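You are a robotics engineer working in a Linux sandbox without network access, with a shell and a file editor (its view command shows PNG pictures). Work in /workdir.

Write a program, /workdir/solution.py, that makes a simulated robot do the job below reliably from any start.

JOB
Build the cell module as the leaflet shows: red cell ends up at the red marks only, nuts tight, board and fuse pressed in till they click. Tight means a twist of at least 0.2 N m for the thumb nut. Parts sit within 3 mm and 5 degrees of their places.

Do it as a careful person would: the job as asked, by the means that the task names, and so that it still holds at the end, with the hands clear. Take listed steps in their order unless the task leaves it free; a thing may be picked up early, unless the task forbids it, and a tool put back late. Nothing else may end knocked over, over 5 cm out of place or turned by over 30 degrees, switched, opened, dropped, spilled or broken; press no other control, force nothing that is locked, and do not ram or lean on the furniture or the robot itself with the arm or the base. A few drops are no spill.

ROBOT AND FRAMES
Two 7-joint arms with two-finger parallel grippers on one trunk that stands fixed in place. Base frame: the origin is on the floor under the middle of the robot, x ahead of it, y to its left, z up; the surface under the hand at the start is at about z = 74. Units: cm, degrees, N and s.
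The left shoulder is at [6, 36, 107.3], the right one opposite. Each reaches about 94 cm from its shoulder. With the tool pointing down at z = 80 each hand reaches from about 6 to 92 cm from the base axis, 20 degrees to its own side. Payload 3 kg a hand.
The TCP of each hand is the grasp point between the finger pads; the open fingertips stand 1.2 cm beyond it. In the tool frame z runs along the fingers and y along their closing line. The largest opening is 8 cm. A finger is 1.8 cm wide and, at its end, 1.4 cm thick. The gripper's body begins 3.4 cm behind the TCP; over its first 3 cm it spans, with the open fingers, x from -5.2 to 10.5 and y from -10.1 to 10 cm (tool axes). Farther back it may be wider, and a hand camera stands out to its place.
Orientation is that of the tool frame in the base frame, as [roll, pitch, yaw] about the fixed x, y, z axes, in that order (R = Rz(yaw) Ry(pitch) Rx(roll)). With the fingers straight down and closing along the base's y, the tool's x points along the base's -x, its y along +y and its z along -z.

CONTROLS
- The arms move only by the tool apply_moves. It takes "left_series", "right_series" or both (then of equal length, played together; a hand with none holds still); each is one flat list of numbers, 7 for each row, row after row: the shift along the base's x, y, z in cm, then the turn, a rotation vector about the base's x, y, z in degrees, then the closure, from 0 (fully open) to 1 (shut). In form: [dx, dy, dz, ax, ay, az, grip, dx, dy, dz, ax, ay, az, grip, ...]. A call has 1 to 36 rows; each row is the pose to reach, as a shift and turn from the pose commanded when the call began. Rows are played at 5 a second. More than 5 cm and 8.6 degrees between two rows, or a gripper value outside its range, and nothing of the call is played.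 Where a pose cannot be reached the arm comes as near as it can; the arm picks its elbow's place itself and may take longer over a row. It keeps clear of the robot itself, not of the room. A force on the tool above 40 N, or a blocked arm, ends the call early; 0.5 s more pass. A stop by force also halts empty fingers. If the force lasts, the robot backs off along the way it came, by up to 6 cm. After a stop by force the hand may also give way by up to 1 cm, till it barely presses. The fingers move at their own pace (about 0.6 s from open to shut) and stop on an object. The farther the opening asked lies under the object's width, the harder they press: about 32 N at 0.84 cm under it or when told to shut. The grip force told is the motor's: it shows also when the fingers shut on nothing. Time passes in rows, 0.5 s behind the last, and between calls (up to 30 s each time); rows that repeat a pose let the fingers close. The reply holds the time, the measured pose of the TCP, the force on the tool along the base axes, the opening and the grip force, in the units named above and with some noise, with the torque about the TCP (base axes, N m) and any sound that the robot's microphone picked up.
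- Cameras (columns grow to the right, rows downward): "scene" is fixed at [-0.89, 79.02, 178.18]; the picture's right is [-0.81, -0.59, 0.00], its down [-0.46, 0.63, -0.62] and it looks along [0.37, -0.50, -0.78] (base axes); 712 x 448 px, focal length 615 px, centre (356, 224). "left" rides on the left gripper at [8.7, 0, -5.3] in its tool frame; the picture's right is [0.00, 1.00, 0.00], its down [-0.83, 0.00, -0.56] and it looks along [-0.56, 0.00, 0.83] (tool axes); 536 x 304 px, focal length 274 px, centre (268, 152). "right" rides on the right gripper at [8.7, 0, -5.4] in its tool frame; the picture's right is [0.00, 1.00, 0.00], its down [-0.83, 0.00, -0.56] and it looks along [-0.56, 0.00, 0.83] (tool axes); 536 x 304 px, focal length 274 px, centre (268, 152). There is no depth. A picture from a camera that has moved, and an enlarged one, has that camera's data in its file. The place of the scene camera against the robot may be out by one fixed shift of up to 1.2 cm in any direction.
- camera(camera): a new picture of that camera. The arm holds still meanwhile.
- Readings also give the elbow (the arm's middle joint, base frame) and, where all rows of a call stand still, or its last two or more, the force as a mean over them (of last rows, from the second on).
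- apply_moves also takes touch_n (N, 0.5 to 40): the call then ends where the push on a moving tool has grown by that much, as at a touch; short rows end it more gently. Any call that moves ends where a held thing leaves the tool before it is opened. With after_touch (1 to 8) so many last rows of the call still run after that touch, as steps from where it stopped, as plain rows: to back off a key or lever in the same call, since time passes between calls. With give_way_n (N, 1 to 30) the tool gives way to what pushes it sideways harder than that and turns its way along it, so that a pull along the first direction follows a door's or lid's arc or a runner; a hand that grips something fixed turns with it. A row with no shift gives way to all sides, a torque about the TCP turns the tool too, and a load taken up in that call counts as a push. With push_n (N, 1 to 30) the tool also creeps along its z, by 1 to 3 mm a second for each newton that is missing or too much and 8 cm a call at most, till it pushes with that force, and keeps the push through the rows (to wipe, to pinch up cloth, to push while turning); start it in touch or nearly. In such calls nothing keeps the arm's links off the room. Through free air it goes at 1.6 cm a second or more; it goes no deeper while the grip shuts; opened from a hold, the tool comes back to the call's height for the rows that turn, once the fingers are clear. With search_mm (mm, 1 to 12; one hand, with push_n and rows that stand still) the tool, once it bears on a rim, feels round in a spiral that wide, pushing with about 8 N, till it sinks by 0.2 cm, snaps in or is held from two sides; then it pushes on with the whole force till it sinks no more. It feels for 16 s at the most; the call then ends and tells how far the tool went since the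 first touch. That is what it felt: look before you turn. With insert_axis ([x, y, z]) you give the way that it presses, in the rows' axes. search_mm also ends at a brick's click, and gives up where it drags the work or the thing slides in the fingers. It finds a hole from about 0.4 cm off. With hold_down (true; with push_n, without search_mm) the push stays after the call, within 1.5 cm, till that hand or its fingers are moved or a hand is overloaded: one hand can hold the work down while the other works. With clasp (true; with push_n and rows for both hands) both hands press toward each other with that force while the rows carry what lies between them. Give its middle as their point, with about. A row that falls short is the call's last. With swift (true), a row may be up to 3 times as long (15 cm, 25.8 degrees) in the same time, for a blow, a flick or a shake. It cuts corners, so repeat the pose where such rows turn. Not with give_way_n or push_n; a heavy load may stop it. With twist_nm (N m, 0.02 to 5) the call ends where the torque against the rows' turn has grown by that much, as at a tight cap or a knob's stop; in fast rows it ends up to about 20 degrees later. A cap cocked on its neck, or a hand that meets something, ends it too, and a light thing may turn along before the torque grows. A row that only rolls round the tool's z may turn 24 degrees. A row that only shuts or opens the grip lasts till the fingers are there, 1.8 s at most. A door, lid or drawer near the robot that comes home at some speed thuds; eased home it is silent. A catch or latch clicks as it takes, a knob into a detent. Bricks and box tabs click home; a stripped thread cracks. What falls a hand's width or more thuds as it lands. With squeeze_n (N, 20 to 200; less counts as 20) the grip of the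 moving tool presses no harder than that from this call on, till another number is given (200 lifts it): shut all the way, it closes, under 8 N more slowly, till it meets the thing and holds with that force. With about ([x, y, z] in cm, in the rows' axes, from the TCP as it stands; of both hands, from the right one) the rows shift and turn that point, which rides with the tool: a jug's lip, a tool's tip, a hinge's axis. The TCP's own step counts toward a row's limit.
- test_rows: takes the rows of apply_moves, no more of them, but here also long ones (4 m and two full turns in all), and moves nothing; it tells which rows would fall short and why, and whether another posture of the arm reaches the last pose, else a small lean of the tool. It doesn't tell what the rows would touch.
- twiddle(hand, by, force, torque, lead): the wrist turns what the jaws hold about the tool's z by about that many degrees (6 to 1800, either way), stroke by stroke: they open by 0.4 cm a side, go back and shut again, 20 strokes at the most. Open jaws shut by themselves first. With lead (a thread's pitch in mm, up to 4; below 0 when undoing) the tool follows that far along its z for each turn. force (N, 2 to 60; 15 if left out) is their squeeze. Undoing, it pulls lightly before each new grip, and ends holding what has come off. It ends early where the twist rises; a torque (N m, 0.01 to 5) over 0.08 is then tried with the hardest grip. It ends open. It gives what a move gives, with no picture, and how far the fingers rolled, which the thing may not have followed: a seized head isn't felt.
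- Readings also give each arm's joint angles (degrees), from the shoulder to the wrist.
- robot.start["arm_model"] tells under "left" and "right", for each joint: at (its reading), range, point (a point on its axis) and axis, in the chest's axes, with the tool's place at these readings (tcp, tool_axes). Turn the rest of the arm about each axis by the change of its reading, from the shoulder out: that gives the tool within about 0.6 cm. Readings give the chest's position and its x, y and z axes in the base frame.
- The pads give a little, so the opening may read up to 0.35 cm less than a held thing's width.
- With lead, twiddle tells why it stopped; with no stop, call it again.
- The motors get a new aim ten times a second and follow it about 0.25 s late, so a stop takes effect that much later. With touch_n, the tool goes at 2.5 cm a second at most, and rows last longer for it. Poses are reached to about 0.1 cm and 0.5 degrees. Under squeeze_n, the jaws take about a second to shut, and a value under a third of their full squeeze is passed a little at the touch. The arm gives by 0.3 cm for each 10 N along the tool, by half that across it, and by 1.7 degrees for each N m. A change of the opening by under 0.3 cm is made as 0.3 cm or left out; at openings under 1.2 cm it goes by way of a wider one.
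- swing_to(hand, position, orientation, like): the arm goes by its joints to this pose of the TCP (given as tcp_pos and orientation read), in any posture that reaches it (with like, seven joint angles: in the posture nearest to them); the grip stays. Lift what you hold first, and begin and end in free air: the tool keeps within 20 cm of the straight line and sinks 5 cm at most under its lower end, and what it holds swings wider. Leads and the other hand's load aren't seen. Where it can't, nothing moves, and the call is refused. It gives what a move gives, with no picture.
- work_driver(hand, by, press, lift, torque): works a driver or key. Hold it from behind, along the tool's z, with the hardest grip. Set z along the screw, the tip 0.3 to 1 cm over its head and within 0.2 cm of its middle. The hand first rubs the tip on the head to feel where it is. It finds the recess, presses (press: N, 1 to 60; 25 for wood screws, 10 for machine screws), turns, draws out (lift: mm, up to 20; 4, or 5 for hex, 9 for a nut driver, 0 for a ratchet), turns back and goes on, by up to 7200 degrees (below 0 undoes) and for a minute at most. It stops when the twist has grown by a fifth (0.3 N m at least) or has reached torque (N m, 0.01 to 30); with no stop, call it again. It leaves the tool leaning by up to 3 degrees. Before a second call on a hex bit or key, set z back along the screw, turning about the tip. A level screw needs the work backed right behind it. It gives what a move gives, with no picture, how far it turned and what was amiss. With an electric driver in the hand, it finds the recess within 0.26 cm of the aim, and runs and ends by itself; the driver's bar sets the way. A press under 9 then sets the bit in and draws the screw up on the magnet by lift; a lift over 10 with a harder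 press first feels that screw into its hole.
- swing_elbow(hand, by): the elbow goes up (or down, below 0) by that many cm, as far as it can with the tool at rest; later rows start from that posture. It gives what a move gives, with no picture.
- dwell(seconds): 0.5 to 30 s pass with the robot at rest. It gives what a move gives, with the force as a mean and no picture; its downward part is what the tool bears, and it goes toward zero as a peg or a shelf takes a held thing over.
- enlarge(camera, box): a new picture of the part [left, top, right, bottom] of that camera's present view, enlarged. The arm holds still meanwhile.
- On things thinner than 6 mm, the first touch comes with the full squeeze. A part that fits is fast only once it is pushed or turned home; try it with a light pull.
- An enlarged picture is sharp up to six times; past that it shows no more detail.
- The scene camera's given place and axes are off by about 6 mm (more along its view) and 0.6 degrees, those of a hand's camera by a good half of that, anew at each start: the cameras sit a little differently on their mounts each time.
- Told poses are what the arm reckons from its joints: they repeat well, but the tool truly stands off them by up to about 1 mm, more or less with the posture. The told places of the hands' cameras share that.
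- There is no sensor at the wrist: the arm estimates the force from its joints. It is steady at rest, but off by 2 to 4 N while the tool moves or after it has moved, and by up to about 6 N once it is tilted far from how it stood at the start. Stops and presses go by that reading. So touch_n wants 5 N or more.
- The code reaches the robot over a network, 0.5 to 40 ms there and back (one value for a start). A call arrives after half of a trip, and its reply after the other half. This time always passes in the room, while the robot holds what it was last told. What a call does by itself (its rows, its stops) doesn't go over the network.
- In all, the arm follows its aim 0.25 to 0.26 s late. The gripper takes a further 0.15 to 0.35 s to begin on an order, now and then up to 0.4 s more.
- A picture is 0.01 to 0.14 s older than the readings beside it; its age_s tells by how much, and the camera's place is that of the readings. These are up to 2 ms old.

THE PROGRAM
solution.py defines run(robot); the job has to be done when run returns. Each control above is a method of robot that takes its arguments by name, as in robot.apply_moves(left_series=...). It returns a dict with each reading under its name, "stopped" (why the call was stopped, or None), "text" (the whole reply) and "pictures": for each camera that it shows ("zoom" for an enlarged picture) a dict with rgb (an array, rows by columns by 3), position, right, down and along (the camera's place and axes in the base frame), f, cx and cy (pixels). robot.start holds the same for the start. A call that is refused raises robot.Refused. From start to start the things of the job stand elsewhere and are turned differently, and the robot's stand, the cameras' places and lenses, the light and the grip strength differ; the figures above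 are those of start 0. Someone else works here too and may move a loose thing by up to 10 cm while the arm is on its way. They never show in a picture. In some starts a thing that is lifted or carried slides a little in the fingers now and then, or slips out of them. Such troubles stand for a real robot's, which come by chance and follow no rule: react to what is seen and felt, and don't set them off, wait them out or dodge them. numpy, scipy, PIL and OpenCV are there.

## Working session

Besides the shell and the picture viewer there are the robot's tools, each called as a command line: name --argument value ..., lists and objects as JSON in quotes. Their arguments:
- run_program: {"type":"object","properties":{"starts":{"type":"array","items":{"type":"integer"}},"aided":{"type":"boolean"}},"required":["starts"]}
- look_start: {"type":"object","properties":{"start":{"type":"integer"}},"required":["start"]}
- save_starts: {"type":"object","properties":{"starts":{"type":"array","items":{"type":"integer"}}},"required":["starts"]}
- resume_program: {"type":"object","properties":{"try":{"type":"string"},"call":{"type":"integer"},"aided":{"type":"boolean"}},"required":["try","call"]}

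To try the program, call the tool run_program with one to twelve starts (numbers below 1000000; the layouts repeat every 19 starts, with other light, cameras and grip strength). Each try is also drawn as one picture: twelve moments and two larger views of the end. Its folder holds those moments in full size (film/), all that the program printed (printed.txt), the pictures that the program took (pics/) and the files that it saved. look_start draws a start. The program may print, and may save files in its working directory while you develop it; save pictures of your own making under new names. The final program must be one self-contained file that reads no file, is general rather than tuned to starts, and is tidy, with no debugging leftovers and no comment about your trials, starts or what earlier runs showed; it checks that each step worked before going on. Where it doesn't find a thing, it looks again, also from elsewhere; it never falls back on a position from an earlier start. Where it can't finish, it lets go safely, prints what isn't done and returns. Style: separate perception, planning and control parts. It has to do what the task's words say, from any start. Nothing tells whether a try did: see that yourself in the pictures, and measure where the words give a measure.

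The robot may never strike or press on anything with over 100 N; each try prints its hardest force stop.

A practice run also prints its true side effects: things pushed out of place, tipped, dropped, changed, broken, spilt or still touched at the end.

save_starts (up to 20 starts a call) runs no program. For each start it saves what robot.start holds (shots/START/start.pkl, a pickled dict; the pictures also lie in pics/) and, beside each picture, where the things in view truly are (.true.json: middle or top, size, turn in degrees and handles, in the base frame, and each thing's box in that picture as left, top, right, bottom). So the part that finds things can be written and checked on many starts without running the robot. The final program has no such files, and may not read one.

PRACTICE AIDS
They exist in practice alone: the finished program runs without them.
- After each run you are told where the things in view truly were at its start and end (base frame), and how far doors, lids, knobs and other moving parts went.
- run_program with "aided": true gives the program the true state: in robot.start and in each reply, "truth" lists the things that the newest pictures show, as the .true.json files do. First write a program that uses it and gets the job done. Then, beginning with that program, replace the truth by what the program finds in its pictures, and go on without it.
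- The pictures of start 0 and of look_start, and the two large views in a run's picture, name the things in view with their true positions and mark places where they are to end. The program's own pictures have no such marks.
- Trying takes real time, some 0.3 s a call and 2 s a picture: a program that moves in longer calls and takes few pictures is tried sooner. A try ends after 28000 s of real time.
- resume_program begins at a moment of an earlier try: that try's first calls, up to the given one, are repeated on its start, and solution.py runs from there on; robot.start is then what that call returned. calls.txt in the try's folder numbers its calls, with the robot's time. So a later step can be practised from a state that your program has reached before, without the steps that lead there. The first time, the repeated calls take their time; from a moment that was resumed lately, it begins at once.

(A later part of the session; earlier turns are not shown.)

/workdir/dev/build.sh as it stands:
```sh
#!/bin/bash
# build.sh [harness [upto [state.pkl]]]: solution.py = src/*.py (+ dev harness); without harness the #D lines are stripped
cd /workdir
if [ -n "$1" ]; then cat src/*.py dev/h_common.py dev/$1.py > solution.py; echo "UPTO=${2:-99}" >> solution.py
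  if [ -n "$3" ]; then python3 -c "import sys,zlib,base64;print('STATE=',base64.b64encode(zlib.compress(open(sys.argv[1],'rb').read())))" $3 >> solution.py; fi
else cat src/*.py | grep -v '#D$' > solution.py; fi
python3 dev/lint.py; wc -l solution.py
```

View /workdir/runs/071_start1009/film.png

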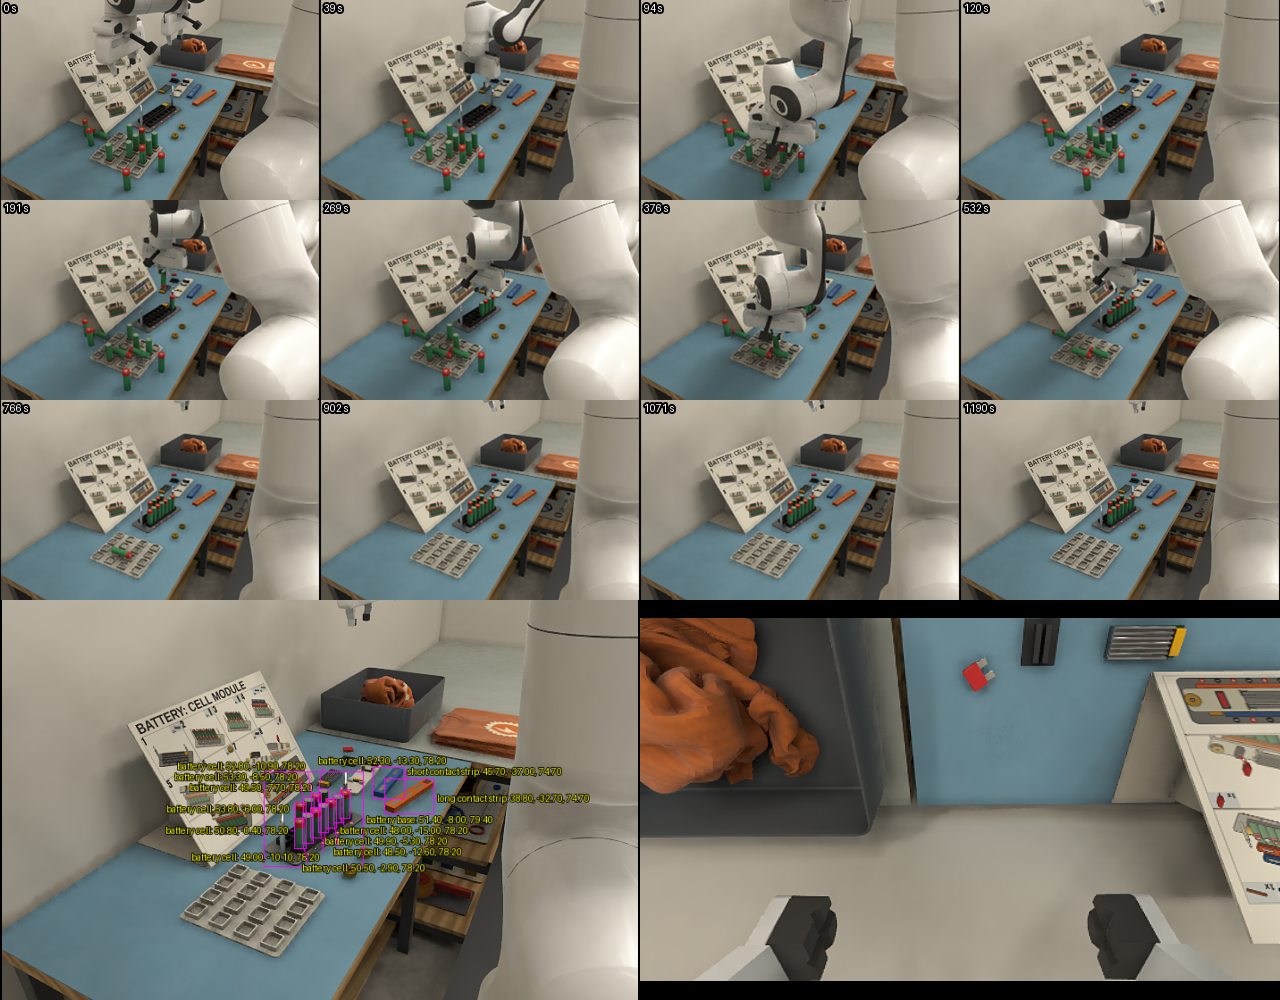

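View /workdir/runs/071_start1010/film.png

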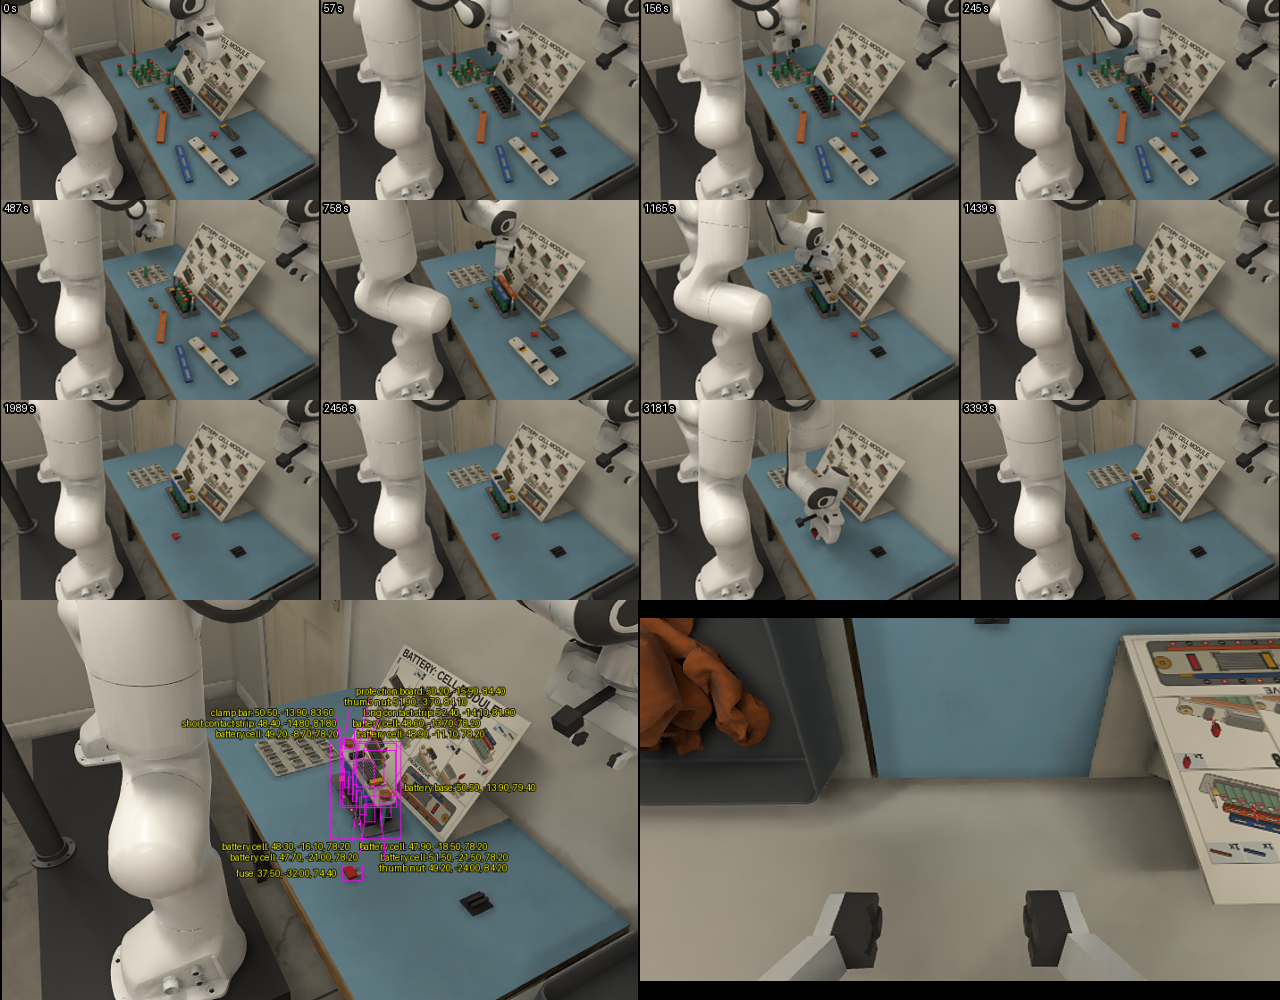

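```bash
cd /workdir; cat src/60_arm.py; grep -n dwell runs/071_start1009/calls.txt
```

```text
# ======================================================================================
# Control
# ======================================================================================

TOUCH = 6.0  # the push at which a careful move stops


class Arm:
    """One arm with its gripper and camera."""

    def __init__(self, robot, side, scene):
        self.robot, self.side, self.scene = robot, side, scene
        self.reach = Reach(robot.start["arm_model"][side], np.array(robot.start["chest position"]))
        self.mount, self.parked = Mount(), False
        self.asked, self.load, self.grip, self.hold, self.clicked = 8.0, None, None, None, False
        self.read(robot.start)
        plain = robot.start["pictures"][side]
        self.focal, self.view_size = plain["f"], np.array(plain["rgb"].shape[1::-1])

    def read(self, reply):
        self.opening, self.joints = reply[f"{self.side}_grip_width"], reply[f"{self.side}_joint angles"]
        self.upward_force, self.squeeze = reply[f"{self.side}_wrist_force"][2], reply[f"{self.side}_finger_force"]
        self.clicked |= any(sound in (reply.get("heard") or "") for sound in ("snap", "click"))
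        self.reply, self.pose = reply, shift(*reply[f"{self.side}_tcp_pos"])
        self.pose[:3, :3] = Rotation.from_euler("xyz", reply[f"{self.side}_orientation"], degrees=True).as_matrix()
        if self.load:
            self.load.pose = self.pose @ self.hold

    def ask(self, control, **arguments):
        try:
            return getattr(self.robot, control)(**arguments)
        except self.robot.Refused as refusal:
            raise Lost(f"a way that the robot takes ({refusal})") from None

    def call(self, control, **arguments):
        """Uses a control that moves, and gives the reason for which it stopped early, if any."""
        reply = self.ask(control, **arguments)
        self.read(reply)
        if self.load and "left the tool" in (reply["stopped"] or ""):
            self.read(self.ask("dwell", seconds=1.0))
        if self.load and self.opening < 0.3:
            name, self.load = self.load.kind.name, None
            raise Lost(f"the {name}, which slipped out of the fingers")
        return reply["stopped"]

    def series(self, poses):
        """The poses as rows; a turn that goes on past 180 degrees keeps its sense."""
        numbers, last = [], np.zeros(3)
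        for pose in poses:
            spin = rotation_between(self.pose, pose)
            last = min((spin, spin - 360 * unit(spin)), key=lambda one: length(one - last))
            numbers += [*(pose[:3, 3] - self.pose[:3, 3]), *last, 1 - self.asked / 8]
        return {f"{self.side}_series": [float(number) for number in numbers]}

    def play(self, poses, **options):
        """Moves through the poses, in as many calls as it takes, until something stops it."""
        poses = list(poses)
        while poses:
            count = 1
            while count < min(36, len(poses)) and length(rotation_between(self.pose, poses[count])) < 170:
                count += 1
            stopped = self.call("apply_moves", **self.series(poses[:count]), **options)
            if stopped:
                return stopped
            poses = poses[count:]
        return None

    def can_follow(self, corners):
        for coarseness in (1.0, 1.5, 2.5, 5.0):
            poses = [pose for start, end in zip([self.pose, *corners], corners)
                     for pose in self.reach.line(start, end, 5.0 * coarseness, 15.0 * coarseness)]
            if len(poses) <= 36:
                break
        return "fall short" not in self.ask("test_rows", **self.series(poses[:36]))["text"]

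    def rows(self, corners):
        """Poses that lead from here through the corners, slowing down at each."""
        lines = [self.reach.line(start, end, 4.0, 8.0, eased=True) for start, end in zip([self.pose, *corners], corners)
                 if length(offset_from(start, end)) > 0.02]
        return sum(lines, []) + corners[-1:]

    def follow(self, corners):
        """Moves through free air from corner to corner."""
        self.parked = False
        stopped = self.play(self.rows(corners))
        if stopped or length(self.pose[:3, 3] - corners[-1][:3, 3]) > 1.0:
            print("   short", self.pose[:3, 3], corners[-1][:3, 3], self.joints, self.reply["text"][:200])  #D
            raise Lost(f"the way of the {self.side} arm, which was held up")

    def carried(self):
        return Load(self.load.shape, self.hold) if self.load else None

    def way_to(self, goal, opening, then=()):
        """A clear route to the goal that the arm can follow, and go on from to further poses; or None."""
        options = routes(self.scene, self.reach, self.pose, goal, max(opening, self.opening), self.carried())
        return next((route for route in itertools.islice(options, 3) if self.can_follow([*route, *then])), None)

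    def travel(self, goal, opening=None, route=None):
        """Goes up, across and down to the goal, and sets the empty fingers on the way across."""
        route = route or self.way_to(goal, opening or self.opening)
        if not route and not self.parked:
            self.park()
            route = self.way_to(goal, opening or self.opening)
        if not route:
            raise Lost(f"a way for the {self.side} arm")
        if opening is not None and not self.load:
            if route[0][2, 3] - self.pose[2, 3] > 2.0 and lowest(hand_at(self.pose, self.opening)) < TRAVEL_Z - 2.0:
                self.follow(route[:1])
            self.asked = opening
        self.follow(route)

    def withdraw(self):
        """Goes straight up to the height for travel, as far as it can."""
        self.play(self.rows([above(self.pose, self.opening, self.carried())]))

    def swing(self, joints):
        pose = self.reach.tool_at(joints)
        self.call("swing_to", hand=self.side, position=pose[:3, 3].tolist(), like=joints.tolist(),
                  orientation=Rotation.from_matrix(pose[:3, :3]).as_euler("xyz", degrees=True).tolist())

    def is_twisted(self):
        """Whether the elbow has wandered so far round that the shoulder may run out of range."""
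        return abs(self.joints[2]) > (90 if self.load else 60)

    def park(self):
        """Takes the hand up and aside. There a twisted upper arm is stood upright and turned back about itself."""
        goal = self.reach.tool_at(UPRIGHT)
        route = next(routes(self.scene, self.reach, self.pose, goal, self.opening, self.carried()), None)
        self.follow(route or [raised(self.pose, max(0.0, goal[2, 3] - self.pose[2, 3])), goal])
        if abs(self.joints[2]) > 20:
            print("   unwind", self.side, self.joints)  #D
            self.swing(UPRIGHT + np.clip(self.joints[0] - UPRIGHT[0], -145, 145) * np.array([1, 0, -1, 0, 0, 0, 0]))
        self.swing(RESTING)
        self.parked = True

    def creep(self, goal, step, touch=TOUCH):
        """Goes straight to the goal in short steps. Tells whether it met something on the way."""
        return bool(self.play(self.reach.line(self.pose, goal, step, 1.0), touch_n=touch))

    def descend(self, goal):
        """Goes over the goal and down to it, and stops at anything that is unexpectedly there."""
        over = raised(goal, max(0.0, self.pose[2, 3] - goal[2, 3]))
        if length(offset_from(self.pose, over) / [1, 1, 1, 5, 5, 5]) > 0.15:
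            self.follow([over])
        if self.play(self.reach.line(self.pose, goal, 0.5, 2.0), touch_n=TOUCH + 3):
            raise Lost(f"what the {self.side} hand met on its way down")

    def push(self, forces, **options):
        """Pushes straight down with one force after the other, until something clicks; then eases off."""
        idle = self.upward_force
        for force in forces:
            if not self.clicked:
                self.play([self.pose] * 8, push_n=force, insert_axis=[0.0, 0.0, -1.0], **options)
                print("   push", force, self.clicked, self.pose[:3, 3], self.reply[self.side + "_wrist_force"], self.reply["text"].split("time_s")[0][:300].strip())  #D
        self.ease_off(idle)

    def ease_off(self, idle):
        """Lifts the hand until the force on it is about what it was while idle."""
        for _ in range(6):
            if self.upward_force - idle > 2.0:
                self.play([raised(self.pose, 0.03 * (self.upward_force - idle))] * 2)

    def screw(self, angle):
        """Turns the nut between the fingers on, lightly, and the open hand back again."""
        start, wrist, stopped = self.pose, self.joints[6], None
        while angle > 20 and not stopped:
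            stopped = self.call("twiddle", hand=self.side, by=min(angle, 720), lead=10 * THREAD_PITCH)
            print("   screw", angle, self.reply["fingers rolled"], self.reply["strokes"], self.pose[:3, 3], self.joints[6])  #D
            angle -= max(self.reply["fingers rolled"], 100)
        self.asked = self.opening
        about = self.reach.sense * (wrist - self.joints[6])
        back = about + wrap(yaw_of(inverse(self.pose) @ start) - about)
        self.play([self.pose @ turn(z=roll) for roll in np.linspace(0, back, int(abs(back) / 8) + 2)])

    def wring(self, middle, angle, **options):
        """One stroke on a nut with the hardest grip. Gives the grip's force, and whether the twist ended the stroke."""
        self.follow([middle @ turn(z=-angle / 2)])
        opening, idle = self.asked, self.upward_force
        self.set_opening(0.0)
        gripped, force = self.opening > NUT_RADIUS, self.squeeze
        stopped = gripped and self.play([self.pose @ turn(z=roll) for roll in np.arange(4.0, angle + 1, 4.0)], **options)
        print("   wring", angle, options, force, self.opening, bool(stopped), self.reply[self.side + "_wrist_force"], self.pose[2, 3] - middle[2, 3])  #D
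        if "push_n" in options:
            self.ease_off(idle)
        self.set_opening(opening)
        if not gripped:
            raise Lost("the nut")
        return force, bool(stopped)

    def set_opening(self, opening):
        self.asked = opening
        self.play([self.pose])

    def window(self, points, margin):
        """The part of the camera's view that holds the points, with a margin in cm round them."""
        size, seen = self.view_size, apply(inverse(self.pose @ CAMERA @ self.mount.pose), points)
        seen[:, 2] = np.maximum(seen[:, 2], 1.0)
        pixels = size / 2 + self.focal * seen[:, :2] / seen[:, 2:]
        border = margin * self.focal / seen[:, 2].mean()
        low, high = np.clip(pixels.min(0) - border, 0, size), np.clip(pixels.max(0) + border, 0, size)
        half = size / 2 * max(1 / 6, *((high - low) / size))
        middle = np.clip((low + high) / 2, half, size - half)
        return [float(edge) for edge in (*(middle - half), *(middle + half))]

    def look(self, points=None, margin=0.6):
        """A picture from the hand camera; of the given points alone, if there are any."""
        if points is None:
            data = self.ask("camera", camera=self.side)["pictures"][self.side]
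        else:
            data = self.ask("enlarge", camera=self.side, box=self.window(points, margin))["pictures"]["zoom"]
        data = {**data, "position": self.pose[:3, 3] + (told_pose(data) @ inverse(CAMERA))[:3, :3] @ CAMERA[:3, 3]}
        riders = [Body(finger_shape(round(self.opening, 1)), self.pose)]
        if self.load:
            riders.append(Thing(self.load.kind, self.load.pose))
        return Picture(data, self.mount, riders)
71:71 98.4 s dwell
74:74 102.3 s dwell
378:378 556.9 s dwell
381:381 560.9 s dwell
502:502 792.3 s dwell
505:505 796.2 s dwell
528:528 848.9 s dwell
557:557 909.9 s dwell
580:580 963.1 s dwell
605:605 1019.0 s dwell
634:634 1079.6 s dwell
657:657 1132.5 s dwell
```

```bash
cd /workdir; sed -n '355,381p;480,505p' runs/071_start1009/calls.txt | tr '\n' ';'; echo; sed -n 1,330p src/50_plan.py
```

```text
355 499.1 s apply_moves;356 500.5 s apply_moves;357 502.2 s apply_moves;358 502.3 s enlarge;359 532.3 s test_rows;360 532.3 s test_rows;361 537.0 s apply_moves;362 537.1 s camera;363 537.2 s enlarge;364 537.2 s test_rows;365 539.1 s apply_moves;366 539.1 s enlarge;367 539.2 s test_rows;368 541.3 s apply_moves;369 541.3 s enlarge;370 542.1 s test_rows;371 544.0 s apply_moves;372 548.3 s apply_moves;373 550.5 s apply_moves;374 551.6 s apply_moves;375 552.7 s apply_moves;376 552.7 s test_rows;377 555.4 s apply_moves;378 556.9 s dwell;379 557.6 s apply_moves;380 558.4 s apply_moves;381 560.9 s dwell;480 732.4 s enlarge;481 766.3 s apply_moves;482 767.2 s swing_to;483 767.2 s test_rows;484 767.3 s test_rows;485 770.6 s apply_moves;486 770.6 s camera;487 770.7 s enlarge;488 770.7 s test_rows;489 773.1 s apply_moves;490 773.1 s enlarge;491 773.1 s test_rows;492 776.2 s apply_moves;493 776.3 s enlarge;494 778.1 s test_rows;495 780.6 s apply_moves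;496 784.4 s apply_moves;497 786.1 s apply_moves;498 787.2 s apply_moves;499 788.3 s apply_moves;500 788.4 s test_rows;501 790.8 s apply_moves;502 792.3 s dwell;503 793.0 s apply_moves;504 793.7 s apply_moves;505 796.2 s dwell;


# ======================================================================================
# Planning
# ======================================================================================

DOWN = turn(y=180)
TIP = 1.2  # how far the fingertips stand beyond the TCP
RELEASE = 0.45  # how much wider than a thing the fingers open to let it go
HANDING_ROOM = 1.6  # how much wider they open when it goes from hand to hand
TRAVEL_Z = TABLE_Z + 12.0  # the hands and their loads travel above this
RESTING = np.array([-17.0, 6.0, 0.0, 106.0, 0.0, 68.0, -17.0])  # joint angles with the hand high and to the side
UPRIGHT = np.array([-17.0, 0.0, 0.0, 112.0, 0.0, 68.0, -17.0])  # the same with the first and third axes in line
CAMERA = shift(8.665, 0.0, -5.365) @ turn(y=-34.2) @ turn(z=90)  # a hand camera in its tool frame


@functools.lru_cache(maxsize=None)
def hand_shape(opening):
    return Shape(hand_prisms(opening, margin=0.15))


@functools.lru_cache(maxsize=None)
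def finger_shape(opening):
    """The fingers as they hide things in the hand's own pictures."""
    return Shape(finger_prisms(opening, margin=0.2))


def hand_at(pose, opening):
    return Body(hand_shape(round(opening, 1)), pose)


def gaps_round(scene, body, without, most):
    """The gaps, up to most, between a body and the things near it."""
    points = apply(body.pose, body.shape.wire)
    low, high = points.min(0) - most, points.max(0) + most
    for other in scene.things(*without) + scene.room:
        corners = outline(other)
        if (corners.min(0) < high).all() and (corners.max(0) > low).all():
            yield separation(body, other, most)


def clearance(scene, body, *without, most=1.0):
    """The gap between a body and everything else but the table, up to most."""
    least = most
    for gap in gaps_round(scene, body, without, most):
        least = min(least, gap)
        if least < 0:
            break
    return least


def swing_and_yaw(pose):
    """Splits a tool pose into a level rotation vector, its tilt, and the yaw of the upright tool."""
    axis = np.cross(-UP, pose[:3, 2])
    swing = unit(axis) * (180.0 - tilt_of(pose))
    return swing, yaw_of(inverse(turn(*swing)) @ pose @ DOWN)


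class Reach:
    """A rough model of an arm, to rank poses before the robot is asked about them."""

    WRIST, OFFSET, UPPER_ARM, FOREARM, MOST = 20.7, 8.8, 32.7, 39.3, 70.0

    def __init__(self, model, chest):
        self.shoulder = np.array(model["point"][0]) + chest
        self.sense = np.sign(np.dot(model["axis"][6], model["tool_axes"][2]))
        self.middle = -np.mean(model["range"][6]) * self.sense
        self.half_range = np.ptp(model["range"][6]) / 2
        self.model, self.chest = model, chest

    def tool_at(self, joints):
        """The tool pose at these joint angles."""
        model, pose = self.model, shift(*self.model["tcp"])
        pose[:3, :3] = Rotation.from_matrix(np.transpose(model["tool_axes"])).as_matrix()
        for point, axis, angle in reversed(list(zip(model["point"], model["axis"], joints - model["at"]))):
            pose = shift(*point) @ turn(*angle * unit(axis)) @ shift(*np.negative(point)) @ pose
        return shift(*self.chest) @ pose

    def posture(self, pose):
        """With the elbow at its highest: the line from the shoulder to the wrist, how far the tool is bent
        down from the forearm, and how far the last joint stands from the middle of its range."""
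        aside = unit(apply(inverse(pose), self.shoulder) * [1, 1, 0])
        line = apply(pose, self.OFFSET * aside - self.WRIST * UP) - self.shoulder
        stretch, along = length(line), unit(line)
        part = (stretch ** 2 + self.UPPER_ARM ** 2 - self.FOREARM ** 2) / (2 * stretch)
        upper_arm = part * along + np.sqrt(max(self.UPPER_ARM ** 2 - part ** 2, 0.0)) * unit(UP - along * along[2])
        plane = np.array([-UP, unit(line * [1, 1, 0])])
        bend = heading(plane @ (line - upper_arm)) - heading(plane @ pose[:3, 2]) - 12.0
        return line, bend, wrap(heading(apply(inverse(pose), self.shoulder + upper_arm)) - self.middle)

    def roll(self, pose):
        return self.posture(pose)[2]

    def strain(self, pose):
        """From 0 for an easy pose to infinity for one out of reach."""
        line, bend, roll = self.posture(pose)
        nearest, farthest = length(np.maximum(line, [-np.inf, -np.inf, 0.0])), length(line)  # on the way down to it
        if nearest < 22.0 or farthest > self.MOST or abs(roll) > self.half_range - 12:
            return np.inf
        return (max(farthest - 62.0, 29.0 - nearest, 0.0) / 5) ** 2 + (max(10 - bend, 0.0) / 20) ** 2 + (roll / 150) ** 4

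    def line(self, start, end, step=3.0, turn_step=12.0, eased=False):
        """Poses from start to end; the tool turns the way round that keeps the last joint in its range."""
        (swing, yaw), (last_swing, last_yaw) = swing_and_yaw(start), swing_and_yaw(end)
        round_shoulder = wrap(heading(end[:3, 3] - self.shoulder) - heading(start[:3, 3] - self.shoulder))
        expected = self.roll(end) - self.roll(start) + round_shoulder
        spin = expected + wrap(last_yaw - yaw - expected)
        size = max(length(end[:3, 3] - start[:3, 3]) / step, (abs(spin) + length(last_swing - swing)) / turn_step)
        if eased:
            count = int(size + 2.5)
            speeds = np.minimum(np.minimum(np.arange(count), np.arange(count)[::-1]) * 0.4 + 0.3, 1.0)
            while speeds.sum() < size:
                speeds = np.insert(speeds, len(speeds) // 2, 1.0)
        else:
            speeds = np.ones(int(size) + 1)
        return [shift(*(start[:3, 3] + part * (end[:3, 3] - start[:3, 3]))) @ turn(*(swing + part * (last_swing - swing)))
                @ turn(z=yaw + part * spin) @ DOWN for part in np.cumsum(speeds) / speeds.sum()]


Load = namedtuple("Load", "shape hold")  # hold is its pose in the tool frame


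def moving_bodies(pose, opening, load):
    return [hand_at(pose, opening)] + ([Body(load.shape, pose @ load.hold)] if load else [])


def above(pose, opening, load=None):
    """The pose, lifted straight up to the height for travel."""
    return raised(pose, max(0.0, TRAVEL_Z - min(lowest(body) for body in moving_bodies(pose, opening, load))))


def routes(scene, reach, start, end, opening, load=None):
    """Lists of corners that lead from start to end clear of everything: up, across and down."""
    first, last = above(start, opening, load), above(end, opening, load)
    first_gap, last_gap = (min(clearance(scene, body) for body in moving_bodies(pose, opening, load)) for pose in (first, last))
    if last_gap < 0:
        return
    wanted = min(first_gap, last_gap) - 0.2
    for lift, back in ((0, 0), (4, 0), (0, 12), (9, 0), (6, 16), (16, 0), (16, 16)):
        corners = [raised(first, lift), raised(last, lift)]
        if back:
            across = reach.line(*corners)
            corners.insert(1, shift(x=-back) @ across[len(across) // 2])
        samples = [pose for one, other in zip(corners, corners[1:]) for pose in reach.line(one, other, 2.5, 15.0)]
        bodies = [body for pose in samples for body in moving_bodies(pose, opening, load)]
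        if all(lowest(body) > TRAVEL_Z - 2.5 and clearance(scene, body) >= wanted for body in bodies):
            yield corners + [end]


def view_pose(target, distance, yaw, lean):
    """The tool pose from which the hand camera looks at a point from that far."""
    camera = tool_pose([0, 0, 0], yaw, lean) @ CAMERA
    return tool_pose(target - distance * camera[:3, 2] - camera[:3, 3], yaw, lean)


def before_plain_ground(scene, pose, load):
    """The pose and some beside it; first those at which the camera sees the fewest like things behind the load."""
    def clutter(option):
        eye = (option @ CAMERA)[:3, 3]
        rays = unit(apply(option @ load.hold, 1.25 * load.shape.wire) - eye)
        return sum(np.isfinite(thing.shape.cast(apply(inverse(thing.pose), eye), rays @ thing.pose[:3, :3])[0]).sum()
                   for thing in scene.things() if thing.shape is load.shape)

    return sorted((shift(*aside * pose[:3, 1] * [1, 1, 0]) @ pose for aside in (0, 3, -3, 5, -5, 8, -8)), key=clutter)


def off_table(tool, width):
    """The tool pose, lifted as far as the fingertips need to clear the table."""
    tips = list(itertools.product((-0.9, 0.9), (-width / 2 - 1.7, width / 2 + 1.7), (TIP,)))
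    return raised(tool, max(0.0, TABLE_Z + 0.12 - apply(tool, tips)[:, 2].min()))


class Grip(namedtuple("Grip", "point along width spin lean askew roll aside back cost", defaults=[0.0] * 7)):
    """A way to take a thing. The TCP goes to a point of it, and the tool's yaw stands spin degrees from its
    axis number along. Gripped askew, the thing turns to the pads. aside and back move the TCP off the point."""

    def on(self, pose):
        yaw = self.spin + self.askew + (0.0 if self.along is None else heading(pose[:3, self.along]))
        tool = tool_pose(apply(pose, self.point), yaw) @ turn(x=self.roll) @ turn(y=self.lean)
        return off_table(tool @ shift(self.aside, 0.0, -self.back), self.width)

    def suits(self, thing):
        """Whether the fingers pass the thing on their way down, and their pads then cover the point."""
        pose = self.on(thing.pose)
        return (np.abs(apply(inverse(pose) @ thing.pose, self.point)).max() < 1.08
                and all(separation(hand_at(raised(pose, height), self.opening()), thing) > 0 for height in (0.0, 0.6, 1.2)))

    def is_met_by(self, opening):
        """Whether shut fingers that read this opening have the thing between them."""
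        return -0.5 < opening - self.width < 0.25

    def opening(self):
        """How wide the fingers stand on the way down."""
        askew = np.radians(abs(self.askew))
        return min(8.0, self.width / np.cos(askew) + 1.8 * np.tan(askew) + 0.7)


WIDTHS = {CELL: 2 * CELL_RADIUS, NUT: 2 * NUT_RADIUS, BAR: BAR_WIDTH, BOARD: BOARD_WIDTH,
          SHORT_STRIP: STRIP_WIDTH, LONG_STRIP: STRIP_WIDTH, FUSE: FUSE_WIDTH}
NUT_GRIP = (0, 0, TIP + 0.25)


def upright_grips(thing):
    """Grips from above on a thing that stands as it will be mounted."""
    kind = thing.kind
    if not kind.symmetry:
        point = (0, 0, np.sign(thing.pose[2, 2]) * (CELL_LENGTH / 2 - 0.15)) if kind is CELL else NUT_GRIP
        return [Grip(point, None, WIDTHS[kind], spin) for spin in range(-180, 180, 15)]
    if kind is FUSE:
        return [Grip((0, 0, FUSE_HEIGHT - 0.3), 0, FUSE_THICKNESS, spin) for spin in (0, 180)]
    places, height = {BAR: ((0, 2, -2), 0.13), BOARD: ((0, 1, -1), 0.13),
                      SHORT_STRIP: ((0, 2, -2), 0.72), LONG_STRIP: ((0, 2, -2, 7.7), 0.72)}[kind]
    plain_end = 1.0 if kind is BOARD else 0.0  # the camera measures the board best by its connector
    return [Grip((x, 0, TIP + height), 0, WIDTHS[kind], spin, cost=abs(x) / 4 + cost)
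            for x in places for spin, cost in ((0, 0.0), (180, plain_end))]


def righting_grips(thing, end):
    """Slanted grips on a lying cell or fuse, after which it can be turned with that end (1 or -1) up."""
    tilt = np.degrees(np.arccos(end * thing.pose[2, 2]))
    places, most = ((2.4, 1.2), (48, 30)) if thing.kind is CELL else ((1.8,), (50, 32))
    if thing.kind is CELL and tilt < 60:
        places = (CELL_LENGTH / 2 - 0.15, *places)
    return [Grip((0, 0, end * z), 2, WIDTHS[thing.kind], spin + (180 if end < 0 else 0), sense * min(tilt, lean), cost=number / 2)
            for number, z in enumerate(places) for spin, sense, lean in zip((0, 180), (1, -1), most)]


# The ways to pinch each kind: the axis along which the fingers close (None: across a round part),
# the width there, the middle of the points that can be taken, and how far they reach from it.
PINCHES = {CELL: [(None, WIDTHS[CELL], (0, 0, 0), (0, 0, 3.2)), (2, CELL_LENGTH, (0, 0, 0), (0, 0, 0))],
           NUT: [(None, WIDTHS[NUT], (0, 0, 0.9), (0, 0, 0.3)), (2, NUT_HEIGHT, (0, 0, 0.7), (0, 0, 0))],
           FUSE: [(0, FUSE_WIDTH, (0, 0, 1.0), (0, 0, 0.7)), (1, FUSE_THICKNESS, (0, 0, 1.0), (1.1, 0, 0.7)),
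                  (2, FUSE_HEIGHT + BLADE_LENGTH, (0, 0, 0.45), (0, 0, 0))],
           BAR: [(1, BAR_WIDTH, (0, 0, 0.5), (9, 0, 0))],
           BOARD: [(1, BOARD_WIDTH, (0, 0, 0.65), (3, 0, 0)), (2, BOARD_HEIGHT, (0.5, 0, 0.65), (2, 1.2, 0))],
           **{kind: [(1, STRIP_WIDTH, (0, 0, 0.7), (7, 0, 0)), (2, STRIP_HEIGHT, (0, 0, 0.7), (7, 0.9, 0))]
              for kind in (SHORT_STRIP, LONG_STRIP)}}


@functools.lru_cache(maxsize=None)
def varied_grips(pinch, lying, count=5000):
    """Grips drawn at random round a plain pinch, each with some of its numbers changed."""
    (axis, width, middle, reach), random = pinch, np.random.default_rng(0)
    along, spins = (axis, (90, -90)) if axis is not None else (2, (0, 180)) if lying else (None, range(0, 360, 10))
    most = np.array([*reach, 55, 42 if axis is None or reach[0] > 1.5 else 22, 25, 0.65, 0.85])
    changed = random.random((count, 8)) < random.uniform(0.4, 1.0, (count, 1)) * [0.8, 0.8, 0.8, 1.2, 1.0, 0.5, 0.5, 0.6]
    steps = np.unique(np.round(random.uniform(-1, 1, (count, 8)) * changed, 1) * most, axis=0)
    steps[:, 7] = np.abs(steps[:, 7])
    costs = 0.3 + 0.5 * (axis == 2) + np.abs(steps) @ [1 / 3, 1 / 3, 1 / 3, 1 / 25, 1 / 12, 1 / 8, 2.0, 2.0]
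    return [Grip(middle + step[:3], along, width, spin, *step[3:], cost)
            for step, cost in zip(steps, costs) for spin in random.permutation(spins)[:2]]


def shifting_grips(thing):
    """All grips that may take a thing out of a tight spot."""
    grips = [grip._replace(lean=lean, cost=grip.cost + abs(lean) / 20)
             for grip in upright_grips(thing) for lean in (0, 25, -20) if is_upright(thing)]
    return grips + [grip for pinch in PINCHES[thing.kind] if pinch[0] is None or abs(thing.pose[2, pinch[0]]) < 0.6
                    for grip in varied_grips(pinch, is_lying(thing))]


def fastening_grips(thing):
    """Where the hand goes to tighten a nut, or to press on the top of another part."""
    if thing.kind is NUT:
        return upright_grips(thing)
    return [Grip((0, 0, thing.shape.high[2] + TIP + 0.4), 0, 0.0, spin) for spin in range(-180, 180, 90)]


def held_pose(thing, grip, tool):
    """The thing's pose in the tool frame once the pads have centred and squared it."""
    hold = inverse(tool) @ thing.pose
    point = apply(hold, grip.point)
    if thing.kind.symmetry or abs(hold[1, 2]) > 0.75:
        axis = hold[:3, np.abs(hold[1, :3]).argmax()]
        square = aligning(axis, axis * [0, 1, 0])
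    else:
        square = aligning(hold[:3, 2], hold[:3, 2] * [1, 0, 1])
    return shift(*point * [1, 0, 1]) @ square @ shift(*-point) @ hold


def tool_for(kind, goal, hold, near):
    """The tool pose, of those like near, that puts the held thing at its goal."""
    if kind.symmetry:
        options = [goal @ turn(z=spin) @ inverse(hold) for spin in range(0, 360, kind.symmetry)]
        return min(options, key=lambda pose: length(rotation_between(near, pose)))
    turned = aligning((near @ hold)[:3, 2], goal[:3, 2]) @ near
    return shift(*(goal[:3, 3] - (turned @ hold)[:3, 3])) @ turned


def tools_for(kind, goal, hold, step=15):
    """All tool poses that put the held thing at its goal."""
    first = goal @ inverse(hold)
    if not kind.symmetry and abs(goal[2, 2]) > 0.9:
        goal = shift(*goal[:3, 3]) @ turn(z=wrap(yaw_of(goal) - swing_and_yaw(first)[1])) @ shift(*-goal[:3, 3]) @ goal
    return [goal @ turn(z=spin) @ inverse(hold) for spin in range(0, 360, kind.symmetry or step)]


def levelled(thing):
    """The thing as it would rest on a level top at the origin, turned as little as it takes."""
    pose = shift(*-thing.position) @ thing.pose
    if thing.kind is CELL and is_lying(thing):
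        pose = aligning(pose[:3, 2], pose[:3, 2] * [1, 1, 0]) @ pose
    else:
        axis = np.abs(pose[2, :3]).argmax()
        pose = aligning(pose[:3, axis] * np.sign(pose[2, axis]), UP) @ pose
    return raised(pose, -lowest(Body(thing.shape, pose)))


class Seat(namedtuple("Seat", "name kind support relative entry catch", defaults=[0.0])):
    """The place of a part, relative to its support. The part first meets that entry cm above its place.
    One that has to be turned or pressed home rests catch cm above it until then."""

    def holder(self, scene):
        return scene.base if self.support is BASE else scene.stand if self.support is STAND else scene.mounted_of(BAR)[0]

    def is_open(self, scene):
        """Whether its support is there and nothing is mounted in it."""
        return bool(scene.empty([self]) and (self.support is not BAR or scene.mounted_of(BAR)))

    def pose(self, scene):
        return self.holder(scene).pose @ self.relative

    def errors(self, scene, thing):
        """The distance and the angle by which a part is off this seat, into which it cannot sink."""
        goal = self.pose(scene)
        away = thing.position - goal[:3, 3]
        away[2] -= np.clip(away[2], -0.3, 0.0 if thing.fast else self.catch)
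        if not self.kind.symmetry:
            return length(away), tilt_of(inverse(goal) @ thing.pose)
        return length(away), min(length(rotation_between(goal @ turn(z=spin), thing.pose))
```

```bash
cd /workdir; sed -n 331,649p src/50_plan.py; dev/build.sh h2
```

```text
                                 for spin in range(0, 360, self.kind.symmetry))


IN_STAND = Seat("fuse in its stand", FUSE, STAND, shift(z=STAND_TOP), BLADE_LENGTH)


def assembly_order(base, shoulder):
    """The seats in the leaflet's order. Each row is filled toward the shoulder, so that the camera sees the next pocket."""
    pockets = sorted(POCKETS, key=lambda pocket: (pocket.y, -length(apply(base.pose, [pocket.x, 0, 0]) - shoulder)))
    cells = [Seat(f"cell {round(x / PITCH) + 4} of the {'long' if y < 0 else 'short'} row", CELL, BASE,
                  shift(x, y, CELL_FOOT + CELL_LENGTH / 2) @ turn(x=0 if red_up else 180), POCKET_RIM - CELL_FOOT)
             for x, y, red_up in pockets]
    strip_z = BAR_Z - STRIP_HEIGHT
    nut_z = BAR_Z + BAR_HEIGHT
    return cells + [
        Seat("blue strip", SHORT_STRIP, BASE, shift(-PITCH / 2, ROW_Y, strip_z), 0.6),
        Seat("orange strip", LONG_STRIP, BASE, shift(0.0, -ROW_Y, strip_z), 0.6),
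        Seat("clamp bar", BAR, BASE, shift(z=BAR_Z), STUD_TOP - BAR_Z),
        Seat("first nut", NUT, BAR, shift(-STUD_X, 0.0, BAR_HEIGHT), STUD_TOP - nut_z, 0.6),
        Seat("second nut", NUT, BAR, shift(STUD_X, 0.0, BAR_HEIGHT), STUD_TOP - nut_z, 0.6),
        Seat("board", BOARD, BAR, shift(BOARD_X, 0.0, PAD_TOP), 0.6, 0.15),
        Seat("fuse", FUSE, BAR, shift(HOLDER_X, 0.0, HOLDER_TOP) @ turn(z=90), BLADE_LENGTH, 0.5)]


def is_reversed(thing, seat):
    """Whether a thing stands on the end that belongs on top."""
    return not is_lying(thing) and thing.pose[2, 2] * seat.relative[2, 2] < 0


def unfinished(scene, seats):
    """The seats that still need work, step by step; within a step, all parts are put on before any is made fast."""
    slack = [thing.seat for thing in scene.mounted if thing.seat.catch and not thing.fast]
    steps = [seat.kind for seat in seats]
    return sorted(scene.empty(seats) + slack, key=lambda seat: steps.index(seat.kind))


Pick = namedtuple("Pick", "cost arm grip pose hold")


class Move(namedtuple("Move", "cost arm thing grip pick place goal seat")):
    """Carries a thing to its goal: a pose in the seat or, without one, on the table; or the other hand's Pick."""

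    def opening(self):
        return self.grip.opening()

    def stations(self):
        load = self.arm.carried() or Load(self.thing.shape, held_pose(self.thing, self.grip, self.pick))
        taking = [above(self.pick, self.opening()), self.pick, above(self.pick, self.grip.width, load)]
        return ([] if self.arm.load else taking) + [above(self.place, self.grip.width, load), self.place]


class Shove(namedtuple("Shove", "cost arm thing fingers pick place")):
    """Pushes a thing along with a fingertip, while the fingers stand that far apart."""

    def opening(self):
        return self.fingers

    def stations(self):
        return [above(self.pick, self.fingers), self.pick, self.place]


class Planner:
    """Chooses the arm, the grip and the poses for moving a thing."""

    LEAST_GAP = 0.05

    def __init__(self, scene, arms, failed):
        self.scene, self.arms, self.failed, self.gaps = scene, arms, failed, {}

    def cost(self, arm, pose, opening, thing):
        """How awkward a pose of the hand is; infinite where it is out of reach or touches something."""
        strain = arm.reach.strain(pose)
        if strain == np.inf:
            return strain
        key = (thing, round(opening, 1), *np.round(pose[:3].ravel(), 2))
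        if key not in self.gaps:
            hand = hand_at(pose, opening)
            self.gaps[key] = clearance(self.scene, hand, thing, most=0.6) if lowest(hand) > TABLE_Z else -1.0
        gap = self.gaps[key]
        return strain + 6 * (0.6 - gap) ** 2 if gap > self.LEAST_GAP else np.inf

    def tries(self, arm, pose):
        """How often a move from about that pose has failed; one of the same arm from near it counts half."""
        offsets = [offset_from(move.pick, pose) for move in self.failed if move.arm is arm]
        return sum(1.0 if length(offset / [1, 1, 1, 20, 20, 20]) < 0.6 else 0.5 * (length(offset[:3]) < 3) for offset in offsets)

    def picks(self, thing, grips, most=16, wanted=lambda pick: True):
        """The best ways to take the thing, some for each arm."""
        picks, best = {arm: [] for arm in self.arms}, np.inf
        for grip in sorted(grips, key=lambda one: one.cost):
            arms = [arm for arm, own in picks.items() if len(own) < most or grip.cost < own[-1].cost]
            if not arms or grip.cost > best + 2.5:
                break
            pose = grip.on(thing.pose)
            for arm in arms:
                across = max(0.0, -np.sign(arm.reach.shoulder[1]) * pose[1, 3])
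                cost = grip.cost + self.cost(arm, pose, grip.opening(), thing) + 0.5 * arm.parked
                cost += across / 10 + (max(across - 15, 0.0) / 7) ** 2
                if cost < np.inf and grip.suits(thing):
                    pick = Pick(cost + self.tries(arm, pose) ** 2, arm, grip, pose, held_pose(thing, grip, pose))
                    if wanted(pick):
                        picks[arm], best = sorted([*picks[arm], pick], key=lambda one: one.cost)[:most], min(best, pick.cost)
        return sum(picks.values(), [])

    def places(self, arm, thing, hold, width, goal):
        """(cost, pose) for each pose of the hand that sets the held thing at its goal."""
        for pose in tools_for(thing.kind, goal, hold):
            lifted = off_table(pose, width)
            drop = lifted[2, 3] - pose[2, 3]
            if tilt_of(pose) > 115 and drop < 1.0:
                cost = self.cost(arm, lifted, width + RELEASE, thing)
                if cost < np.inf:
                    yield cost + (180 - tilt_of(pose)) / 60 + 8 * drop ** 2, lifted

    def moves(self, thing, picks, goal, seat=None):
        moves = []
        for cost, arm, grip, pick, hold in picks:
            for more, place in self.places(arm, thing, hold, grip.width, goal):
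                turning = abs(arm.reach.roll(place) - arm.reach.roll(pick)) / 300
                if thing.kind is not CELL or not seat or abs(place[:3, 0] @ self.scene.base.pose[:3, 0]) > 0.99:
                    moves.append(Move(cost + more + turning, arm, thing, grip, pick, place, goal, seat))
        return moves

    def free_spots(self, thing, room, most):
        """Points of the table with that much room round them, those near the thing and the module first."""
        scene = self.scene
        xs, ys = (np.arange(low + room + 1, high - room - 1, 2.0) for low, high in zip(scene.low, scene.high))
        spots = np.array(list(itertools.product(xs, ys))).reshape(-1, 2)
        taken = np.vstack([apply(other.pose, other.shape.wire[::3])[:, :2] for other in scene.things(thing)])
        gaps = cKDTree(taken).query(spots)[0]
        away = np.linalg.norm(spots - (thing.position[:2] + scene.base.position[:2]) / 2, axis=1)
        chosen = []
        for index in np.argsort(away / 8 - np.minimum(gaps, 9) + 2 * scene.brink(spots)):
            spot = spots[index]
            if gaps[index] > room and spot[0] < scene.leaflet.position[0] - room and all(length(spot - other) > 5 for other in chosen):
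                chosen.append(spot)
        return chosen[:most]

    def table_goals(self, thing, rest, most=8):
        """Poses on free parts of the table in which the thing rests in that way."""
        turns = [0] if not thing.kind.symmetry and abs(rest[2, 2]) > 0.9 else sorted(range(-150, 181, 30), key=abs)
        for (x, y), yaw in itertools.product(self.free_spots(thing, 4.0, most), turns):
            goal = flat_pose(x, y, yaw) @ rest
            body = Body(thing.shape, goal)
            corners = outline(body)[:, :2]
            on_table = (corners > self.scene.low + 2).all() and (corners < self.scene.high - 2).all()
            if on_table and clearance(self.scene, body, thing, most=2.0) >= 2.0:
                yield goal

    def shifting(self, thing, _):
        """(grips, goals, seat) for putting the thing elsewhere as it rests."""
        return shifting_grips(thing), self.table_goals(thing, levelled(thing)), None

    def righting(self, thing, seat):
        """(grips, goals, seat) for standing up a lying cell on the table, or the fuse in its stand."""
        if is_lying(thing) and thing.kind is FUSE and self.scene.stand:
            return righting_grips(thing, 1), [IN_STAND.pose(self.scene)], IN_STAND
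        if is_lying(thing) and thing.kind is CELL:
            end = np.sign(seat.relative[2, 2])
            return righting_grips(thing, end), self.table_goals(thing, CELL.rests[int(end < 0)]), None
        return [], [], None

    def first_moves(self, thing, seat, stages, held=()):
        """Moves that begin a way through the stages to the seat. held is the pick of a thing already in a hand."""
        if not stages:
            goal = seat.pose(self.scene)
            grips = upright_grips(thing) if is_upright(thing) and not is_reversed(thing, seat) else []
            if thing.kind in (CELL, FUSE) and is_lying(thing):
                grips = righting_grips(thing, np.sign(goal[2, 2]))[:1 if thing.kind is FUSE else None]
            return self.moves(thing, held or self.picks(thing, grips), goal, seat)
        grips, goals, stop = stages[0](thing, seat)
        start, picks, found = thing.pose, held or self.picks(thing, grips), []
        for goal in goals if picks else ():
            thing.pose = goal
            after = [move.cost for move in self.first_moves(thing, seat, stages[1:])] if seat else [0.0]
            thing.pose = start
            moves = after and self.moves(thing, picks, goal, stop)
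            if moves:
                found.append([move._replace(cost=move.cost + min(after) + self.scene.brink(goal[:2, 3])) for move in moves])
            if len(found) >= 8:
                break
        return sum(found, [])

    def handing(self, thing, seat, held=()):
        """Moves that hold out a thing to the other hand, which takes it so that it is the right way up."""
        standing = Thing(thing.kind, raised(seat.relative, 2 * TABLE_Z))
        holds = [(grip, held_pose(standing, grip, grip.on(standing.pose))) for grip in upright_grips(standing) if grip.cost < 1.5]

        def takers(pick):
            return [(grip, hold) for grip, hold in holds
                    if all(separation(hand_at(np.eye(4), pick.grip.width + giving), hand_at(pick.hold @ inverse(hold), grip.width + taking)) > 0.3
                           for giving, taking in ((0, 0), (0, HANDING_ROOM), (HANDING_ROOM, 0)))]

        moves, meeting = [], shift(self.scene.low[0] + 20.0, (self.scene.low[1] + self.scene.high[1]) / 2, TABLE_Z + 24.0)
        for pick in held or self.picks(thing, shifting_grips(thing), 3, takers):
            other, side = next(arm for arm in self.arms if arm is not pick.arm), np.sign(pick.arm.reach.shoulder[1])
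            for (grip, hold), spin in itertools.product(takers(pick), range(-180, 180, 15)):
                tilt = tilt_of(pick.hold @ inverse(hold)) / 2
                place = meeting @ turn(x=-side * tilt) @ turn(z=spin) @ DOWN
                pose = place @ pick.hold @ inverse(hold)
                roll = max(abs(pick.arm.reach.roll(place)), abs(other.reach.roll(pose)))
                if side * pose[1, 2] > 0.9 * np.sin(np.radians(tilt)) and roll < 145:
                    cost = pick.cost + grip.cost + roll / 100 + (90 - tilt) / 20
                    moves.append(Move(cost, pick.arm, thing, pick.grip, pick.pose, place, Pick(0.0, other, grip, pose, hold), None))
        return moves

    def ways(self, things, seat, held=()):
        """Lists of moves that take one of the things toward the seat; the first lists get there in the fewest moves."""
        upright = [thing for thing in things if is_upright(thing) and not is_reversed(thing, seat)]
        lying = [thing for thing in things if thing.kind in (CELL, FUSE) and is_lying(thing)]
        for group in (upright, lying):
            for stages in ((), (self.righting,), (self.shifting,), (self.shifting, self.righting)):
                for some in (group[:3], group[3:]):
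                    yield [move for thing in some for move in self.first_moves(thing, seat, stages, held)]
        yield from self.freeing(upright[:2] + lying[:2]) if not held else ()
        for thing in things:
            if thing not in upright + lying:
                yield from self.clearing([thing], held) if thing.kind is not CELL and tilt_of(thing.pose) < 45 else ()
                yield self.handing(thing, seat, held)
                yield from itertools.chain(self.clearing([thing]), self.freeing([thing])) if not held else ()

    def clearing(self, things, held=()):
        """Moves that only put one of the things on a free part of the table."""
        yield [move for thing in things for move in self.first_moves(thing, None, (self.shifting,), held)]

    def obstacles(self, thing):
        """The fewest loose things without which the thing could be gripped."""
        bare = copy.copy(self.scene)
        bare.loose = [thing]
        hands = [hand_at(pick.pose, pick.grip.opening()) for pick in Planner(bare, self.arms, []).picks(thing, shifting_grips(thing))]
        return min(([other for other in self.scene.loose if other is not thing and separation(hand, other) < 0.3]
                    for hand in hands), key=len, default=[])

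    def exits(self, thing):
        """Straight shifts along the table that take a thing well into a place where it can be gripped."""
        start, least, ways = thing.pose, min(clearance(self.scene, thing, thing), 0.1) - 0.2, []
        grips = [grip for grip in shifting_grips(thing) if grip.cost < 1.0]
        for yaw in range(0, 360, 4):
            places = 0
            for number in range(1, 18):
                way = 1.5 * number * turn(z=yaw)[:3, 0]
                thing.pose = shift(*way) @ start
                if clearance(self.scene, thing, thing) < least or self.scene.brink(thing.position[:2]) > 4:
                    break
                places += number % 2 == 0 and bool(self.picks(thing, grips, 1))
                if places == 2:
                    ways.append(way)
                    break
        thing.pose = start
        return sorted(ways, key=length)

    def pushing_pose(self, thing, way, fingers, side):
        """The least cramped pose from which a fingertip can push the thing that way, or None if it would miss the thing."""
        ahead, points = unit(way), apply(thing.pose, thing.shape.wire)
        middle = np.append((points.min(0) + points.max(0))[:2] / 2, points[:, 2].min())
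        behind = middle - (((middle - points) @ ahead).max() + 1.6) * ahead

        def pose_of(numbers):
            yaw, lean, roll, aside, height = numbers
            return (tool_pose(behind + aside * np.cross(UP, ahead) + height * UP, yaw, lean) @ turn(x=roll)
                    @ shift(0.0, side * (fingers + 1.4) / 2, -TIP))

        def misses(pose):
            """By how much the hand is too near the thing at first, bears too little on it later, and is too low."""
            first, later = (hand_at(shift(*step * ahead) @ pose, fingers) for step in (0.0, 1.7))
            return np.array([0.25 - separation(first, thing), separation(later, thing) + 0.65, TABLE_Z + 0.15 - lowest(first)])

        def cramp(numbers):
            pose = pose_of(numbers)
            total = np.maximum(misses(pose), 0.0) @ [4.0, 1.5, 4.0]
            total += 0.02 * min(5.0, *(arm.reach.strain(pose) + self.tries(arm, pose) for arm in self.arms))
            for step, weight in ((0.0, 1.0), (2.0, 1.0), (4.0, 0.5), (7.0, 0.1), (11.0, 0.05)):
                hand = hand_at(shift(*step * ahead) @ pose, fingers)
                total += weight * sum(0.4 - gap for gap in gaps_round(self.scene, hand, [thing], 0.4))
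            return total

        limits = [(-180, 180), (-35, 35), (-42, 42), (-1.2, 1.2), (0.2, 2.0)]
        best = pose_of(differential_evolution(cramp, limits, popsize=8, maxiter=30, seed=len(self.failed), polish=False).x)
        return best if (misses(best) < [0.05, 0.35, 0.05]).all() else None

    def shoves(self, thing):
        """Pushes that take a thing toward an exit as far as the hand can follow."""
        ways, found = [], []
        for way in self.exits(thing):
            ways += [way] if all(unit(way) @ unit(other) < 0.95 for other in ways) else []
        for way, (fingers, side) in itertools.product(ways[:5], ((0.0, 0), (8.0, 1), (8.0, -1))):
            pose = self.pushing_pose(thing, way, fingers, side)
            poses = [shift(*step * unit(way)) @ pose for step in np.arange(0.0, length(way) + 1.0, 1.5) if pose is not None]
            for arm in self.arms:
                costs = list(itertools.takewhile(np.isfinite, (self.cost(arm, one, fingers, thing) for one in poses)))
                if len(costs) > 2:
                    cost = max(costs) + len(poses) - 0.8 * len(costs) + self.tries(arm, pose) ** 2
                    found.append(Shove(cost, arm, thing, fingers, pose, poses[len(costs) - 1]))
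            if len(found) >= 4:
                break
        return found

    def freeing(self, things):
        """Lists of moves that make room round things which no hand can get at."""
        for thing in things:
            yield from self.clearing(self.obstacles(thing))
            yield self.shoves(thing)

    def choices(self, seat, start_over=False):
        """Lists of moves toward filling the seat, the best first. What lies in the way is dealt with before."""
        goal, blocking = seat.pose(self.scene), self.scene.in_the_way()
        things = sorted((thing for thing in self.scene.loose if thing.kind is seat.kind),
                        key=lambda thing: length(thing.position - goal[:3, 3]))
        held = [Pick(0.0, arm, arm.grip, arm.pose, arm.hold) for arm in self.arms if arm.load]
        if held:
            load = held[0].arm.load
            going_on = load.kind is seat.kind and not (start_over or blocking or load.astray and load.kind.symmetry == 360)
            lists = [self.ways([load] if going_on else [], seat, held), self.clearing([load], held)]
        else:
            direct = [thing for thing in things if blocking == [thing] and not is_reversed(thing, seat)]
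            lists = [(self.first_moves(thing, seat, ()) for thing in direct), self.clearing(blocking),
                     (self.handing(thing, seat) for thing in things if thing in blocking),
                     self.freeing(blocking), self.ways(things, seat)]
        return (sorted(moves, key=lambda move: move.cost) for moves in itertools.chain(*lists) if moves)
UNDEFINED PRE in run 2572
2592 solution.py
```

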